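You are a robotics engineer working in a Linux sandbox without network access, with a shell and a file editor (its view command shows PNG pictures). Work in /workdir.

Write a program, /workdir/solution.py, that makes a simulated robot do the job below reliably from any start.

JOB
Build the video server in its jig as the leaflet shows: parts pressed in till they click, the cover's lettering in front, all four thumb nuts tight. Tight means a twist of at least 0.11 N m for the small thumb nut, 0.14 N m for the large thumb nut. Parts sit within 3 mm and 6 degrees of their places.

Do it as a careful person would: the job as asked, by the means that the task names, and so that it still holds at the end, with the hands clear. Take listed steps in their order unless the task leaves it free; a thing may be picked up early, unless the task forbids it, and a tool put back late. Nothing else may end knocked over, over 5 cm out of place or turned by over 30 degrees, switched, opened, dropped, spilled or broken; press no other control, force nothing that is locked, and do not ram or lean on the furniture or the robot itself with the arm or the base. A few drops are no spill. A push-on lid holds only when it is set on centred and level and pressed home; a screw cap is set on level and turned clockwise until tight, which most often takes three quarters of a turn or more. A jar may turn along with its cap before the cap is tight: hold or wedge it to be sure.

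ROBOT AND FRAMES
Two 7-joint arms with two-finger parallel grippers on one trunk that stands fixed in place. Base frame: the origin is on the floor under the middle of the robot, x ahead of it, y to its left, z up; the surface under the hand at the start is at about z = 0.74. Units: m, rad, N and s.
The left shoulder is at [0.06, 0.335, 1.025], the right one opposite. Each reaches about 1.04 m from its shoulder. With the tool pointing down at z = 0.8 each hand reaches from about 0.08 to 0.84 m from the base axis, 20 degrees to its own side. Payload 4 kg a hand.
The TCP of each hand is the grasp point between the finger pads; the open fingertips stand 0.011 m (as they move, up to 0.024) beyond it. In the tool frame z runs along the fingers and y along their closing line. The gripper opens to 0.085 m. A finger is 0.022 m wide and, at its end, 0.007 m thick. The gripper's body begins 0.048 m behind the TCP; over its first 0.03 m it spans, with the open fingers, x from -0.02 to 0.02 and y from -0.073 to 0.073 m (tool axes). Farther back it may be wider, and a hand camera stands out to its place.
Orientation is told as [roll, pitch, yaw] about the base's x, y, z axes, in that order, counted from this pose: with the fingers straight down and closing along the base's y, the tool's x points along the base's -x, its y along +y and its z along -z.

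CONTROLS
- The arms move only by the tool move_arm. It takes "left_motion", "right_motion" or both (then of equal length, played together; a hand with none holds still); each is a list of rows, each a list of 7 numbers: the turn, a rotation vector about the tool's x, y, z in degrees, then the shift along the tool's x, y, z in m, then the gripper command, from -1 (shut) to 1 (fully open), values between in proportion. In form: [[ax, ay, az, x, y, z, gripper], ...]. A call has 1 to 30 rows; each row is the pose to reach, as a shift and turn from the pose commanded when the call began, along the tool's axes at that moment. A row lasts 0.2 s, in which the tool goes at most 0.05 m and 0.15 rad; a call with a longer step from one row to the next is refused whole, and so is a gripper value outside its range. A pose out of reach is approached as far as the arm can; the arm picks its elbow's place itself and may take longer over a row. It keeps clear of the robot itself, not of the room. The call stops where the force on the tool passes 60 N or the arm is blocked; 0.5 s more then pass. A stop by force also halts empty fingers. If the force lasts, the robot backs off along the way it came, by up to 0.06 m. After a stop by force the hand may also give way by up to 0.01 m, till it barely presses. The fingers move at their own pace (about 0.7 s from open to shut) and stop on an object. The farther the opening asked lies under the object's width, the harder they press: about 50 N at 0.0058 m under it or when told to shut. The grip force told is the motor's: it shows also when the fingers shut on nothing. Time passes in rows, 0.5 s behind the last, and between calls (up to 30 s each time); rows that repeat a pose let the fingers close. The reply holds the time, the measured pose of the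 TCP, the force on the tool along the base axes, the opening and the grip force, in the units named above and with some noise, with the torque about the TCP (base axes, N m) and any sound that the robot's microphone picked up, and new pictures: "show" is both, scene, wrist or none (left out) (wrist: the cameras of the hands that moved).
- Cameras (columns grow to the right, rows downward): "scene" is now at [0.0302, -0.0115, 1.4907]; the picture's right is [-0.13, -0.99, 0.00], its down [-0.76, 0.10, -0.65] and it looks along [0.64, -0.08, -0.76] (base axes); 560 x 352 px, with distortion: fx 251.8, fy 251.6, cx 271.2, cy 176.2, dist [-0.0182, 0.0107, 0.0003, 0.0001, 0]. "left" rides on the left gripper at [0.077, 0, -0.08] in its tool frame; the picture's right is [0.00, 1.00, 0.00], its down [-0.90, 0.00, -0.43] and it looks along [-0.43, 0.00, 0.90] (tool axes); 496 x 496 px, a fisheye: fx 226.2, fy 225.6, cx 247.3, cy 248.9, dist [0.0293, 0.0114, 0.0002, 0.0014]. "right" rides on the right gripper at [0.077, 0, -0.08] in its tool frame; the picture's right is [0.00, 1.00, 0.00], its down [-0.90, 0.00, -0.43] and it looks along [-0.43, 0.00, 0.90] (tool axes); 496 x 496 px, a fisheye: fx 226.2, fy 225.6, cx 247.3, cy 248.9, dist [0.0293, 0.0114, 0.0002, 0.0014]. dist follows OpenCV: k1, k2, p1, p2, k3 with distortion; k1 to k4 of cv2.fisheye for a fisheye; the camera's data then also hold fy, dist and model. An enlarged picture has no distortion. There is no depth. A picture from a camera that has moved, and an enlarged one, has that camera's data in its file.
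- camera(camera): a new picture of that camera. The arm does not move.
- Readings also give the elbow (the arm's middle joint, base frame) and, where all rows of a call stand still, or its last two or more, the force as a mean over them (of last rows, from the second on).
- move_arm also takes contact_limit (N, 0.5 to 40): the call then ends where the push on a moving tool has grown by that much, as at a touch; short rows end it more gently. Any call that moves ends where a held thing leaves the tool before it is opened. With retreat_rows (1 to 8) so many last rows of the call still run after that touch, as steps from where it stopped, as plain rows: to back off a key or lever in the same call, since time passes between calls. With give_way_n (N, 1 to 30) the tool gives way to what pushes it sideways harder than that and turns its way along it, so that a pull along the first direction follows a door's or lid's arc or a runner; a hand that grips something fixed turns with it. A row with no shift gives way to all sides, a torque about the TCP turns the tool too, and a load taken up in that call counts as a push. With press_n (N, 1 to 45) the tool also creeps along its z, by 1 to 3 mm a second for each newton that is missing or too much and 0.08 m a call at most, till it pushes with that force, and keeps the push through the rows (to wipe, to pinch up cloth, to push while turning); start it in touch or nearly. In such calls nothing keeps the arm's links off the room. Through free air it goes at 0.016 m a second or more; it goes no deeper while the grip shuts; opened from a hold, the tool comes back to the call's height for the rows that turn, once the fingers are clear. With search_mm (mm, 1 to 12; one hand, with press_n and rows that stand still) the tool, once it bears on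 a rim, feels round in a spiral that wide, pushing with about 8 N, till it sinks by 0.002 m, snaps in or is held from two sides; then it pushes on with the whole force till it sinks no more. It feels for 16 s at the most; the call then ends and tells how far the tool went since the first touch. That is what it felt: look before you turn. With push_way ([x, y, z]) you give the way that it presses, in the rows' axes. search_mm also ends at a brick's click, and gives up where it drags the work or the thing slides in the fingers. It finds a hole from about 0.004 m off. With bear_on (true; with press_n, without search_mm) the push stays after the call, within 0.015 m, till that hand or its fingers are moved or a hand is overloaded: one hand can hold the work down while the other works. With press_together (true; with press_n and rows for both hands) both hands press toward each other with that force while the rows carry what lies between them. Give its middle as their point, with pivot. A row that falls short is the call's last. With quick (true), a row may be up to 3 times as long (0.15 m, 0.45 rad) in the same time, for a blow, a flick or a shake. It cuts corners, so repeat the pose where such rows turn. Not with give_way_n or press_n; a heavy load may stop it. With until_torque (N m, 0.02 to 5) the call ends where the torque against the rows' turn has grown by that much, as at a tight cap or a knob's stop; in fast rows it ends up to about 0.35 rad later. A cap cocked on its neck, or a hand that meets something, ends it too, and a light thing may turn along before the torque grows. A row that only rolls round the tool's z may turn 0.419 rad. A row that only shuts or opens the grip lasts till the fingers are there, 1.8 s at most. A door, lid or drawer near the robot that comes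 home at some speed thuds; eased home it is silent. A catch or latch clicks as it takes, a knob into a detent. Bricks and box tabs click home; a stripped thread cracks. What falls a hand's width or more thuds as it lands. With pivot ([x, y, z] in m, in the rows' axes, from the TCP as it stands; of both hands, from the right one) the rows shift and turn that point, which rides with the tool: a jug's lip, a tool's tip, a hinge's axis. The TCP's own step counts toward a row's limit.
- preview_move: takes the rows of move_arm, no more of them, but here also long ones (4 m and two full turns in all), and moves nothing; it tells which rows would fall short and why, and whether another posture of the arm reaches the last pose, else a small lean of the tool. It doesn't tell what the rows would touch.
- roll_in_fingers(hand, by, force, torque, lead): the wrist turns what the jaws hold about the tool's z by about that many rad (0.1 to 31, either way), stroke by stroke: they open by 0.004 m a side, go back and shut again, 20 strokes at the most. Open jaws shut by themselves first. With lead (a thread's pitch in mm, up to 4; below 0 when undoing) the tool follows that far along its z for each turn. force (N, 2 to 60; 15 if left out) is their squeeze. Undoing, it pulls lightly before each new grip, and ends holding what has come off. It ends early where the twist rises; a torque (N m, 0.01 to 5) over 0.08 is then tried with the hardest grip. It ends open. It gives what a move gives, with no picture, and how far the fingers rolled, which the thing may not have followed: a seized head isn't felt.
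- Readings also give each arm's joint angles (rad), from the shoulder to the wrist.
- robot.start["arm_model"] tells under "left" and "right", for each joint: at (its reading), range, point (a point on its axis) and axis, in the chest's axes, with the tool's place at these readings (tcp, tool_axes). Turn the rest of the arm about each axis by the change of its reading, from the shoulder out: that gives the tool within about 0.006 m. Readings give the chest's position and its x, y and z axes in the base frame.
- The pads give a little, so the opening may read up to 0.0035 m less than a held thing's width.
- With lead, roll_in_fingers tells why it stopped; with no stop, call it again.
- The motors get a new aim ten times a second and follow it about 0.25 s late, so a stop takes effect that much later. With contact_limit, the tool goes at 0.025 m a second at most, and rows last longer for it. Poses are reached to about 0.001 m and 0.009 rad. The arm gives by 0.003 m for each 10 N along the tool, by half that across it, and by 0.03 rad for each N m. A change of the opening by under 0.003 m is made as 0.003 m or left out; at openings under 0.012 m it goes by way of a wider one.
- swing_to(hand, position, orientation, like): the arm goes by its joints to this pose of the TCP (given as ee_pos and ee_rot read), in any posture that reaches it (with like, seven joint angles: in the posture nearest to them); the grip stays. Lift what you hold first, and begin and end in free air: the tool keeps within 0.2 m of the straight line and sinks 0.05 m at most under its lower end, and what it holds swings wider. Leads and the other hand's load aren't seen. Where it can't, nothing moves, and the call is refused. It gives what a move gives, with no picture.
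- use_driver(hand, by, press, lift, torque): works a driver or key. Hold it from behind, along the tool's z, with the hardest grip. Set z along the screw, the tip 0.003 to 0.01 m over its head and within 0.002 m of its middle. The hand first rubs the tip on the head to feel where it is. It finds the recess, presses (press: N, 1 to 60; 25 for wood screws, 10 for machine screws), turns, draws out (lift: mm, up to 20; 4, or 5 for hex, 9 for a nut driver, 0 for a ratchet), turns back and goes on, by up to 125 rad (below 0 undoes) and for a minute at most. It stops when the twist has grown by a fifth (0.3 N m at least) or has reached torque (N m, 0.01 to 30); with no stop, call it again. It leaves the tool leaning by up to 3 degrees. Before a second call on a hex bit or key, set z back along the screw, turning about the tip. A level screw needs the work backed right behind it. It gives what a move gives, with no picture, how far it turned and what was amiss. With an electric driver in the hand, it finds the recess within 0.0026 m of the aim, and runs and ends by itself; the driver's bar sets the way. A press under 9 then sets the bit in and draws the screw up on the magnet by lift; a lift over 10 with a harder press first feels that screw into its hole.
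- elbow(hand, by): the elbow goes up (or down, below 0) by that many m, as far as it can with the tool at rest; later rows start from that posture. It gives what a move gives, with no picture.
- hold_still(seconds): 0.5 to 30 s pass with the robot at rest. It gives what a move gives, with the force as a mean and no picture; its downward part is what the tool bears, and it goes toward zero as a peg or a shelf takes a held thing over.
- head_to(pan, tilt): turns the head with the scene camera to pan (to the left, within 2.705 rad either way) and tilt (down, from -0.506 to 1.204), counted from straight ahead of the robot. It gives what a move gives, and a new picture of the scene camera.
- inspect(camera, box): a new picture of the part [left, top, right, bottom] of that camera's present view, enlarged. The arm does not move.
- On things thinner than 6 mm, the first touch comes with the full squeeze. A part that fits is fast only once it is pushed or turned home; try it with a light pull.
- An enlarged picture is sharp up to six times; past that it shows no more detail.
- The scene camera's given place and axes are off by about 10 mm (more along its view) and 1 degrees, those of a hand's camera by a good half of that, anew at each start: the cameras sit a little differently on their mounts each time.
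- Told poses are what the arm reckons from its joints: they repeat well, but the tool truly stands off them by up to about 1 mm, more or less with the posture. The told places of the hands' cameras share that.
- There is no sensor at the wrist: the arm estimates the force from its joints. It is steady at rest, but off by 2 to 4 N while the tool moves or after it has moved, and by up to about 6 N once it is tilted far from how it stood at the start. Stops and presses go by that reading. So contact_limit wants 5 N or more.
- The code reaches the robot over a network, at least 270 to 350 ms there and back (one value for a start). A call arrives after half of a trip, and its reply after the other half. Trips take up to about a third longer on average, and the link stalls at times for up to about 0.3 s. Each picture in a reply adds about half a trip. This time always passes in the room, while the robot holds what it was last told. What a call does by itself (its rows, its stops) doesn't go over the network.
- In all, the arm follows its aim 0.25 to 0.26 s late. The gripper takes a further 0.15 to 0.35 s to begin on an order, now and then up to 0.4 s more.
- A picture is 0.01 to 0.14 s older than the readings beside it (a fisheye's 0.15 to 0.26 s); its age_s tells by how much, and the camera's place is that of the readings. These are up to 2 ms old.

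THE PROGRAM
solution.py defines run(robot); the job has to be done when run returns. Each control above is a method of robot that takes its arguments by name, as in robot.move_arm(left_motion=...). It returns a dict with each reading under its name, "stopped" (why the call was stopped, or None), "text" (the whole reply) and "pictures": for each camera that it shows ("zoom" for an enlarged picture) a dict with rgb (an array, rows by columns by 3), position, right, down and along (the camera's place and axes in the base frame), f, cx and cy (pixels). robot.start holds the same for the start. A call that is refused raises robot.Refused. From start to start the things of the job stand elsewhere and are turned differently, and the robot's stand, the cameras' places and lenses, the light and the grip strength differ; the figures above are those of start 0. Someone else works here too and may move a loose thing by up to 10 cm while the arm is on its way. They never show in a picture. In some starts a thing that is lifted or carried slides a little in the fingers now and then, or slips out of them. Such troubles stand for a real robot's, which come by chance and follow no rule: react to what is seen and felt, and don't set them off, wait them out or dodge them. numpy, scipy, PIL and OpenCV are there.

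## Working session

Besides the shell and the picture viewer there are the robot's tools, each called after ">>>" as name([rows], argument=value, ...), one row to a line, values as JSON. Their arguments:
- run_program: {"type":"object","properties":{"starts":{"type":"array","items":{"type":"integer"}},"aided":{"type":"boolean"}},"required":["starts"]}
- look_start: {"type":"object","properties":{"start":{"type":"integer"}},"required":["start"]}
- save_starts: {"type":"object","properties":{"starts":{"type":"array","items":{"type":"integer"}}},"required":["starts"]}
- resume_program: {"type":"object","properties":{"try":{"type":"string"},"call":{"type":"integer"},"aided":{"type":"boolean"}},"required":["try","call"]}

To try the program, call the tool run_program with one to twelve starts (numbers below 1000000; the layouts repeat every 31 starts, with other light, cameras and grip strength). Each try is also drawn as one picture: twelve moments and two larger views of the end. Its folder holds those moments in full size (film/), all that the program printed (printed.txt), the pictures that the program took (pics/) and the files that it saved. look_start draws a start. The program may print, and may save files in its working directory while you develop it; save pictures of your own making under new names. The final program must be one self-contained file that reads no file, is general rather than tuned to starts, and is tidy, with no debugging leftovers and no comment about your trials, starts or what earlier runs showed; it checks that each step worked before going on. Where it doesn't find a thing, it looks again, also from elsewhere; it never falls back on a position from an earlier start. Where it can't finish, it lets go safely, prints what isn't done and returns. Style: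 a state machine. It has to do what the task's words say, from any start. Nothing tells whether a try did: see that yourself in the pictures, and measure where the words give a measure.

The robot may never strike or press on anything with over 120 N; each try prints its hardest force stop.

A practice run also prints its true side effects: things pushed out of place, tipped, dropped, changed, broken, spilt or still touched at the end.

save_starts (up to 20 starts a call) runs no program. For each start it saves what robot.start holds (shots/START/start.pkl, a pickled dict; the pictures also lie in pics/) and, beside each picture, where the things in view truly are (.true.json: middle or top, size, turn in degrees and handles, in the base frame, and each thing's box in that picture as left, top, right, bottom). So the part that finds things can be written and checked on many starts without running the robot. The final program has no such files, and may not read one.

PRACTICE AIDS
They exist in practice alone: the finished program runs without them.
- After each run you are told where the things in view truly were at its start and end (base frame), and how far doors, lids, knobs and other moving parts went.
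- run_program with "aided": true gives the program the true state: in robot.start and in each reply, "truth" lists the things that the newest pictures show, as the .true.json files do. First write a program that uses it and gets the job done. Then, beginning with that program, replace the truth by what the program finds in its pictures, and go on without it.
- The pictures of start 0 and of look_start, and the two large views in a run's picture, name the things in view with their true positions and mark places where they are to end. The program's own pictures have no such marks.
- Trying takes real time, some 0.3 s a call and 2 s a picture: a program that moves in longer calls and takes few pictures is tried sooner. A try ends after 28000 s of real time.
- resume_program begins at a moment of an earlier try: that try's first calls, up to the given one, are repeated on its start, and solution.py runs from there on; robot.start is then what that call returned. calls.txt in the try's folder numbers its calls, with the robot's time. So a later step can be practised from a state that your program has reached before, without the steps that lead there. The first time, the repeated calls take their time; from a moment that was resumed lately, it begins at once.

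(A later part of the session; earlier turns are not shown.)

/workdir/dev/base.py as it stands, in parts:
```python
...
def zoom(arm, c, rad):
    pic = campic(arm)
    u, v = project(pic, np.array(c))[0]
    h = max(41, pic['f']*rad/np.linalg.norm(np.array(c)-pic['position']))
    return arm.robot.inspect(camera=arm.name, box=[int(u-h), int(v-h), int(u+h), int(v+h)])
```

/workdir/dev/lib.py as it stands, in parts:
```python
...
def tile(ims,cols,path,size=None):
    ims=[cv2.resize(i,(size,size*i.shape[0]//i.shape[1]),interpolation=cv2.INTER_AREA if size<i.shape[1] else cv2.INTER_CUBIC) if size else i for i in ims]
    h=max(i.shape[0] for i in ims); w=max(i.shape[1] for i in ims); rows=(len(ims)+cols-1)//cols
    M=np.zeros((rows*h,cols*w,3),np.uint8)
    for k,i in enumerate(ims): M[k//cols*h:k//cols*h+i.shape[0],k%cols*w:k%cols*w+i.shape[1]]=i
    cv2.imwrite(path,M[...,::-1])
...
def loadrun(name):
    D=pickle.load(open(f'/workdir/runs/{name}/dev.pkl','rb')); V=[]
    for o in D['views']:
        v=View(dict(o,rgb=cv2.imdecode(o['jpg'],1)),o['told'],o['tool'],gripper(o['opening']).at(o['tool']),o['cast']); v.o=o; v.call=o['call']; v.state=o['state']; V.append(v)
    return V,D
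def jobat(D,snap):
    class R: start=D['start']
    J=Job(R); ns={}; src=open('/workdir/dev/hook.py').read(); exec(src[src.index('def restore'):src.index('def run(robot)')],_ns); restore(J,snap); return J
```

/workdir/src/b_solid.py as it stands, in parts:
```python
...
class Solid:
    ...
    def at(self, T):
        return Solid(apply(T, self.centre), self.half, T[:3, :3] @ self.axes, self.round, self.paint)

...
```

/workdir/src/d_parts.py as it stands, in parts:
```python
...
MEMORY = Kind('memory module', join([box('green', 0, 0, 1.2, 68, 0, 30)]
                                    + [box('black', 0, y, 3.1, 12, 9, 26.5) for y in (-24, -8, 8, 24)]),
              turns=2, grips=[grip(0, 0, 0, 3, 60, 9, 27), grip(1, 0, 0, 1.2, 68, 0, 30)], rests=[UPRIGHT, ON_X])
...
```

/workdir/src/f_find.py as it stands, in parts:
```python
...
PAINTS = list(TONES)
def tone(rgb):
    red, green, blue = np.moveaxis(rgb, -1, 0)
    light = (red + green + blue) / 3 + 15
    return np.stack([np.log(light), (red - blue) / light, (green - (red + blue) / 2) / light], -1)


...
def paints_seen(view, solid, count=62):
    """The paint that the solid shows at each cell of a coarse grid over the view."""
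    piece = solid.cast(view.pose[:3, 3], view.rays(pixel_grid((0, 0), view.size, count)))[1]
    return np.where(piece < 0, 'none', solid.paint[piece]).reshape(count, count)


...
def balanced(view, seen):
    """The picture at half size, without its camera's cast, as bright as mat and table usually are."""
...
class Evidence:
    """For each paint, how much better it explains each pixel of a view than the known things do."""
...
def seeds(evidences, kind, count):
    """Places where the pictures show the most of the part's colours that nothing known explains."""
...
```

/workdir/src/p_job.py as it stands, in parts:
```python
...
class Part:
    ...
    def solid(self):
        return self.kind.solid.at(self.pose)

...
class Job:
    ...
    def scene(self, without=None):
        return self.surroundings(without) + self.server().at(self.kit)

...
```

```bash
cd /workdir && grep -h ' off ' runs/01[1-4]_start[25]/log.txt | awk '{print $NF, $(NF-1)}' | sort -n | tail -5; for r in 013_start2 013_start5 014_start2 014_start19; do echo $r; grep -h 'tuned\|touch' runs/$r/log.txt | cut -c1-120; grep -h 'gripped' runs/$r/log.txt; done; head -30 runs/022_start19/calls.txt | cut -c1-200; grep -n '==' runs/014_start19/log.txt | head -30
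```

```text
013_start2
[15 29s] # tuned right [580.24 -71.08 745.76   0.04  -0.01   0.05] 0.8111
[17 43s] # touch 0.7486 [-1.3 -1.1  1.6]
[18 44s] # tuned right [579.97 -71.22 748.55   0.03  -0.02   0.15] 0.8112
[31 74s] # tuned left [579.64 -69.65 748.63   0.05   0.01  -0.02] 0.778
[33 85s] # touch 0.7486 [-1.7  1.1  1.3]
[34 87s] # tuned left [579.65 -69.65 748.59   0.05   0.    -0.02] 0.7778
[85 226s]     move_arm {'press_n': 12, 'search_mm': 4, 'push_way': [0.07, -0.0, 1.0]} stopped in row 3 (left hand): it s
[59 170s] # gripped main board 0.0456 0.046
[78 206s] # gripped small thumb nut 0.0147 0.015
013_start5
[15 29s] # tuned right [580.76 -69.67 748.39   0.03  -0.     0.09] 0.8106
[17 43s] # touch 0.7495 [-0.1 -2.4 -0.3]
[18 44s] # tuned right [580.65 -69.73 749.47   0.03  -0.     0.14] 0.8103
[31 75s] # tuned left [579.84 -69.97 748.03   0.01   0.05  -0.09] 0.8302
[33 85s] # touch 0.7485 [-1.7  2.3  0.4]
[34 86s] # tuned left [579.8  -69.94 748.48   0.01   0.04  -0.1 ] 0.8303
[60 174s] # gripped main board 0.064 0.064
[78 208s] # gripped small thumb nut 0.016 0.015
014_start2
[15 28s] # tuned right [579.96 -71.03 748.62   0.04   0.     0.03] 0.8136
[17 42s] # touch 0.7487 [ 0.6 -1.4  1.8]
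[18 43s] # tuned right [579.96 -71.04 748.69   0.04   0.     0.03] 0.8133
[31 74s] # tuned left [579.6  -69.72 748.47   0.04  -0.02  -0.09] 0.7781
[33 84s] # touch 0.7487 [-0.7  1.   0.4]
[34 85s] # tuned left [579.58 -69.7  748.69   0.04  -0.02  -0.1 ] 0.7783
[59 167s] # gripped main board 0.0456 0.046
[107 256s] # gripped small thumb nut 0.0147 0.015
014_start19
[15 29s] # tuned right [579.94 -69.78 746.76   0.01   0.07   0.13] 0.7905
[17 43s] # touch 0.7484 [0.  0.3 0.3]
[18 44s] # tuned right [579.8  -69.85 748.36   0.01   0.06   0.17] 0.7904
[31 75s] # tuned left [580.75 -70.15 749.04  -0.06  -0.02  -0.18] 0.8263
[33 86s] # touch 0.7491 [0.5 0.  2. ]
[34 87s] # tuned left [580.74 -70.14 749.09  -0.06  -0.02  -0.18] 0.8263
[59 172s] # gripped main board 0.0459 0.046
[79 217s] # gripped small thumb nut 0.0147 0.015
1 2.9 s move_arm
2 5.9 s move_arm
3 6.2 s camera
4 9.6 s move_arm
5 9.9 s inspect
6 14.6 s move_arm
7 14.9 s inspect
8 16.7 s move_arm
9 17.0 s inspect
10 20.8 s move_arm
11 21.2 s inspect
12 25.0 s move_arm
13 25.4 s inspect
14 29.1 s move_arm
15 29.5 s inspect
16 40.1 s move_arm
17 43.2 s move_arm
18 44.4 s move_arm
19 51.6 s move_arm
20 55.4 s move_arm
21 55.7 s inspect
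22 60.3 s move_arm
23 60.6 s inspect
24 62.6 s move_arm
25 62.9 s inspect
26 66.7 s move_arm
27 67.0 s inspect
28 71.0 s move_arm
29 71.3 s inspect
30 75.3 s move_arm
1:[0 0s] == set_up 
3:[3 6s] == tune_cameras 
12:[34 87s] == survey 
27:[51 118s] == choose 
28:[51 118s] == locate main board
30:[55 157s] == plan main board
32:[55 157s] == grip main board
35:[60 173s] == align main board
37:[62 177s] == insert main board
41:[68 189s] == check main board
43:[69 189s] == choose main board
44:[69 189s] == locate small thumb nut
46:[74 201s] == plan small thumb nut
48:[74 201s] == grip small thumb nut
51:[80 218s] == align small thumb nut
53:[82 222s] == insert small thumb nut
55:[85 228s] == screw small thumb nut
```

```bash
cd /workdir && for r in runs/01[1-9]_* runs/02*; do echo "$r gripped: $(grep -c gripped $r/log.txt)"; grep -B3 'left the tool' $r/log.txt | cut -c1-200; done; sed -n '465,472p;516,522p' runs/022_start19/calls.txt | tr '\n' ';'
cat > dev/t.py <<'E'
exec(open('/workdir/dev/lib.py').read())
V,D=loadrun('022_start19')
last={}
for v in V:
    for k,ts in v.o['truth'].items():
        if k!='large thumb nut': continue
        s=str([(t['centre'],t['yaw'],t['tilt']) for t in ts])
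        if last.get(k)!=s: print(v.call,v.state,k,s); last[k]=s
E
python3 dev/t.py | cut -c1-220
```

```text
runs/011_start19 gripped: 1
runs/011_start2 gripped: 1
runs/011_start5 gripped: 1
runs/012_start2 gripped: 
runs/013_start2 gripped: 2
runs/013_start5 gripped: 2
runs/014_start19 gripped: 2
runs/014_start2 gripped: 2
runs/015_start19 gripped: 1
runs/016_start19 gripped: 0
runs/017_start19 gripped: 0
runs/018_start19 gripped: 0
runs/019_start19 gripped: 1
runs/020_start19 gripped: 1
runs/021_start19 gripped: 1
[173 552s] # pregrasp network card 0.83 [-0.12 -0.43 -0.    0.12 -0.02 -0.12] err [-0.52  0.25 -0.29] tilt 90/90
[175 556s] # gripped network card 0.0441 0.044
[176 559s] == align network card
[178 565s]     move_arm {} stopped in row 5 (left hand): the held thing left the tool {'heard': 'thud'}
runs/022_start19 gripped: 15
[465 1178s] # pregrasp large thumb nut 0.66 [-0.8   0.09  0.17  0.02  0.09 -0.  ] err [-0.17 -0.12 -0.67] tilt 0/0
[467 1183s] # gripped large thumb nut 0.0195 0.018
[468 1185s] == align large thumb nut
[469 1187s]     move_arm {} stopped in row 4 (right hand): the held thing left the tool 
--
[516 1357s] # pregrasp large thumb nut 0.66 [ 0.31 -0.82  0.15 -0.01  0.07 -0.  ] err [ 0.36 -0.7  -1.52] tilt 0/0
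[518 1361s] # gripped large thumb nut 0.0192 0.018
[519 1363s] == align large thumb nut
[520 1364s]     move_arm {} stopped in row 1 (right hand): the held thing left the tool 
465 1178.8 s inspect;466 1181.0 s move_arm;467 1183.1 s move_arm;468 1185.2 s move_arm;469 1186.8 s move_arm;470 1188.3 s move_arm;471 1189.7 s move_arm;472 1192.0 s move_arm;516 1357.4 s inspect;517 1359.7 s move_arm;518 1361.3 s move_arm;519 1362.7 s move_arm;520 1363.5 s move_arm;521 1364.9 s move_arm;522 1367.1 s move_arm;168 locate large thumb nut [([0.617, -0.226, 0.754], -152.0, 0), ([0.6, -0.275, 0.754], -90.0, 0)]
473 search large thumb nut [([0.617, -0.226, 0.754], -152.0, 0), ([0.523, -0.283, 0.754], -86.0, 0)]
486 align large thumb nut [([0.617, -0.226, 0.754], -152.0, 0), ([0.581, 0.031, 0.874], -60.0, 0)]
510 check large thumb nut [([0.617, -0.226, 0.754], -152.0, 0), ([0.581, 0.03, 0.843], -79.0, 0)]
524 search large thumb nut [([0.618, -0.225, 0.754], -155.0, 0), ([0.581, 0.03, 0.843], -79.0, 0)]grep: runs/012_start2/log.txt: No such file or directory
grep: runs/012_start2/log.txt: No such file or directory
```

```bash
cd /workdir && cat > dev/t.py <<'E'
exec(open('/workdir/dev/lib.py').read())
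V,D=loadrun('022_start19')
vs=[v for v in V if v.call in (271,273,293,295,297,299,301,303)]
print([v.call for v in V if 269<v.call<306])
ims=[]
for v in vs:
    J=jobat(D,v.o['snap']); part=J.part
    e=Evidence(v,J.scene(part)+v.hand)
    print(v.call,np.round(np.array(seeds([e],MEMORY,6))*1000).tolist())
    g=e.maps[PAINTS.index('green')]; b=e.maps[PAINTS.index('black')]
    m=np.uint8(255*np.stack([np.maximum(b,0),np.maximum(g,0),0*g],-1))
    ims+=[v.rgb,cv2.resize(m,v.rgb.shape[1::-1])]
tile(ims,4,'v/a.png',330)
E
python3 dev/t.py | cut -c1-220
```

```text
[271, 273, 275, 277, 279, 281, 284, 286, 288, 290, 293, 295, 297, 299, 301, 303, 305]
271 []
273 []
293 []
295 []
297 [[635.0, 110.0, 772.0]]
299 [[635.0, 100.0, 772.0]]
301 []
303 [[635.0, 91.0, 772.0]]
```

View /workdir/v/a.png

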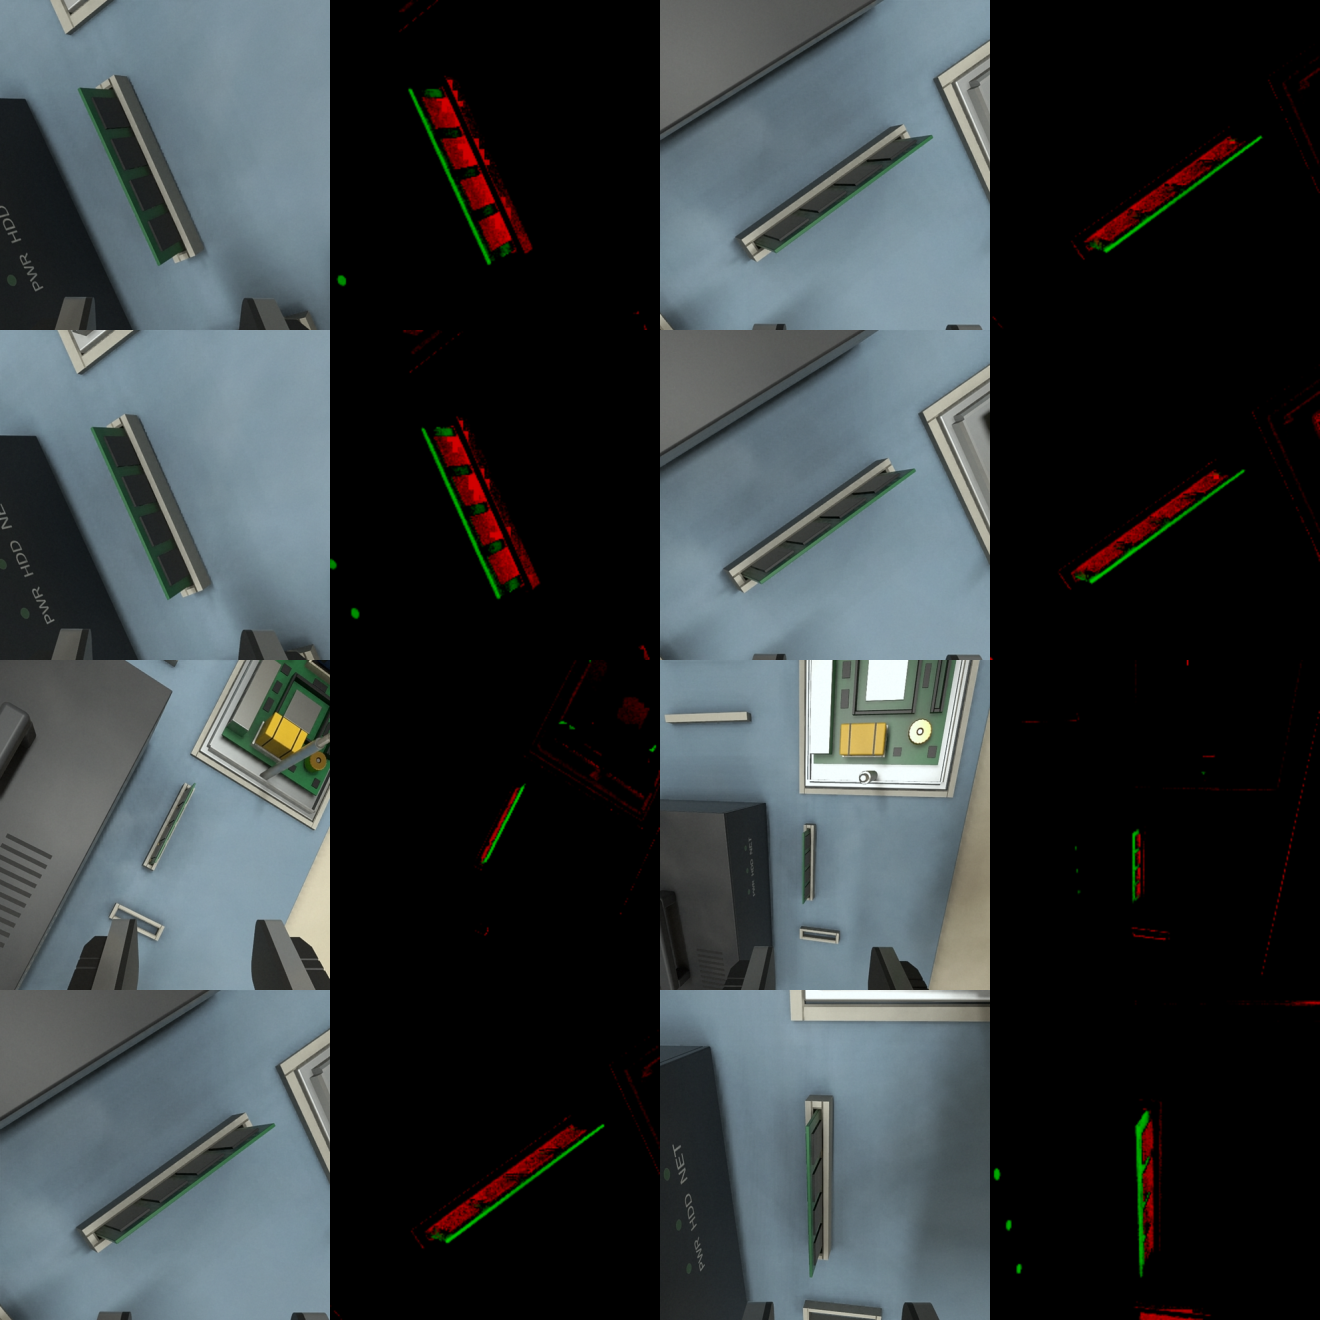

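```bash
cd /workdir && grep -h 'search_mm' runs/*/log.txt | cut -c1-420; grep -h -A1 'search_mm' runs/*/log.txt | grep searched | cut -c1-200; grep -h '# down' runs/01[3-9]*/log.txt runs/020*/log.txt | cut -c1-200
cat > dev/t.py <<'E'
exec(open('/workdir/dev/lib.py').read())
V,D=loadrun('022_start19')
for v in [v for v in V if v.call in (271,273,303,305)]:
    J=jobat(D,v.o['snap']); part=J.part
    T=[x for x in V if x.call==305][0].o['snap']['parts'][5]['pose']
    known=J.scene(part)+v.hand
    t=tone(balanced(v,paints_seen(v,known)))
    s=paints_seen(v,known+MEMORY.solid.at(T),248)
    g=t[s=='green']; print(v.call,len(g),np.percentile(g,[10,30,50,70,90],axis=0).T.round(2).tolist())
E
python3 dev/t.py
```

```text
[85 226s]     move_arm {'press_n': 12, 'search_mm': 4, 'push_way': [0.07, -0.0, 1.0]} stopped in row 3 (left hand): it sank and bears again, or is held from two sides {'the left tool went since the first touch': [0.0023, 0.0024, -0.0066], 'stopped in row 3 (left hand)': 'it sank and bears again, or is held from two sides; the commanded pose is now the measured one'}
[316 857s]     move_arm {'press_n': 12, 'search_mm': 4, 'push_way': [-0.01, 0.0, 1.0]}  {'the left tool went since the first touch': [0.0017, -0.0006, -0.0022]}
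[85 226s] # searched small thumb nut [ 2.78  2.11  6.28 -0.35  0.13  0.22] F [-1.77  1.28  8.66]
[316 857s] # searched memory module [ 1.92 -0.65  2.83  0.1  -0.51  1.74] F [-1.18  1.83  9.92] w 0.0681
[65 180s] # down main board [ 0.63  0.23 -0.08  0.01 -0.16 -0.03] F [0.6 0.1 2.7]
[84 219s] # down small thumb nut [ 0.28 -0.49 12.78  0.24  0.01 -0.04] F [-0.8 -0.3  1.2]
[66 186s] # down main board [ 0.47 -0.49 -0.72 -0.02  0.04  0.04] F [ 0.6  1.5 -1.8]
[84 220s] # down small thumb nut [ 0.89  0.8   7.28  0.08  0.01 -0.14] F [-0.1  1.1  1.5]
[65 184s] # down main board [ 0.32  0.1  -0.69 -0.01 -0.03  0.09] F [-0.4 -0.9  4.3]
[85 228s] # down small thumb nut [ 0.25 -0.38  0.58  0.18 -0.02 -0.01] F [-1.8 -0.9  5.9]
[65 178s] # down main board [ 0.96  0.34 -0.01 -0.13  0.13  0.03] F [ 1.3 -1.4  5.1]
[113 266s] # down small thumb nut [-0.1  -0.35  1.53  0.25  0.11 -0.03] F [-2.5 -1.1  5.6]
[115 311s] # down small thumb nut [ 0.63 -0.09 -0.78 -0.08 -0.25  0.21] F [0.9 1.2 5.6]
[85 226s] # down small thumb nut [ 0.04 -0.3   4.03  0.08 -0.02 -0.19] F [-0.8  0.7  6.9]
[129 393s] # down small thumb nut [-0.56  0.25 -0.73  0.04  0.17  0.12] F [-0.9  1.7  7. ]
271 1573 [[3.95, 4.02, 4.06, 4.1, 4.61], [-0.25, -0.22, -0.18, -0.14, -0.04], [0.15, 0.28, 0.32, 0.38, 0.43]]
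273 1295 [[4.05, 4.22, 4.33, 4.62, 4.73], [-0.23, -0.18, -0.14, -0.03, 0.06], [0.02, 0.07, 0.11, 0.31, 0.41]]
303 589 [[4.37, 4.47, 4.58, 4.65, 4.77], [-0.19, -0.16, -0.15, -0.11, 0.03], [0.09, 0.16, 0.27, 0.37, 0.4]]
305 2002 [[3.88, 4.13, 4.18, 4.2, 4.27], [-0.26, -0.23, -0.19, -0.14, -0.0], [0.22, 0.45, 0.5, 0.53, 0.58]]
```

```bash
cd /workdir && ls runs/005_start1/pics runs/006_start2/pics | grep png | tr '\n' ' '; python3 - <<'E'
import cv2,glob,numpy as np
fs=sorted(glob.glob('/workdir/runs/005_start1/pics/*zoom.png'))[:24]
ims=[cv2.resize(cv2.imread(f),(200,200)) for f in fs]
for i,f in zip(ims,fs): cv2.putText(i,f[-12:-9],(2,14),0,0.5,(0,0,255),1)
while len(ims)%6: ims.append(ims[0]*0)
cv2.imwrite('/workdir/v/a.png',np.vstack([np.hstack(ims[i:i+6]) for i in range(0,len(ims),6)]))
E
```

```text
000_left.png 000_right.png 000_scene.png 005_zoom.png 006_zoom.png 007_zoom.png 008_zoom.png 009_zoom.png 010_zoom.png 011_zoom.png 012_zoom.png 013_right.png 015_zoom.png 016_zoom.png 017_zoom.png 018_zoom.png 000_left.png 000_right.png 000_scene.png 006_zoom.png 011_zoom.png 016_zoom.png 021_zoom.png 026_zoom.png 031_zoom.png 036_zoom.png 041_zoom.png 046_zoom.png 051_zoom.png 056_zoom.png 061_zoom.png 066_zoom.png 071_zoom.png 076_zoom.png 081_zoom.png 085_zoom.png 090_zoom.png 095_zoom.png 101_zoom.png 105_zoom.png 110_zoom.png 115_zoom.png 120_zoom.png 124_zoom.png 129_zoom.png 134_zoom.png 138_zoom.png 143_zoom.png 148_zoom.png 152_zoom.png 157_zoom.png 161_zoom.png 166_zoom.png 172_zoom.png 176_zoom.png 180_zoom.png 185_zoom.png 189_zoom.png 194_zoom.png 198_zoom.png 202_zoom.png 207_zoom.png 212_zoom.png 216_zoom.png 220_zoom.png 225_zoom.png 229_zoom.png 233_zoom.png 238_zoom.png 242_zoom.png 247_zoom.png 
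```

View /workdir/v/a.png

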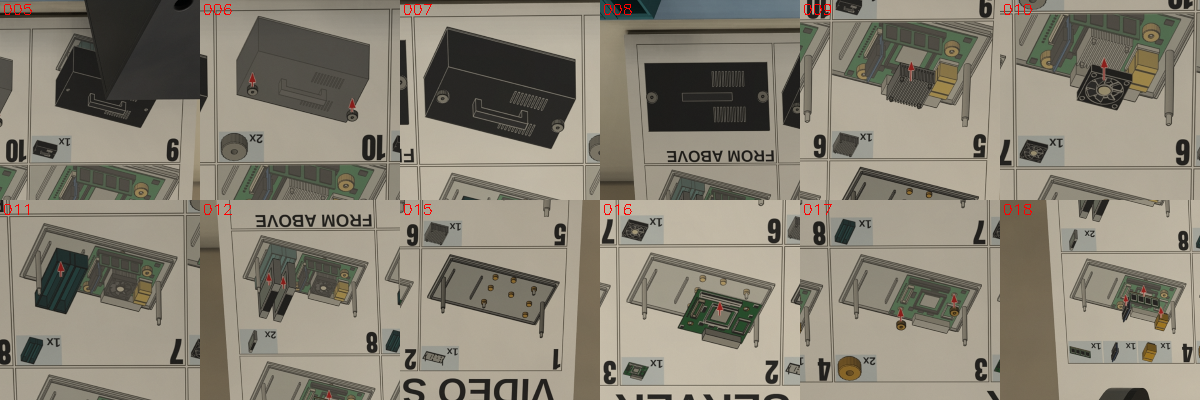

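```bash
cd /workdir && python3 - <<'E'
import cv2,numpy as np
ims=[cv2.resize(cv2.imread(f'/workdir/runs/005_start1/pics/{n}_zoom.png')[::-1,::-1][110:470,40:480],None,fx=1.5,fy=1.5,interpolation=cv2.INTER_CUBIC) for n in ('009','010')]
cv2.imwrite('/workdir/v/a.png',(255*(np.hstack(ims)/255.)**0.7).astype(np.uint8))
E
```

```text
(no output)
```

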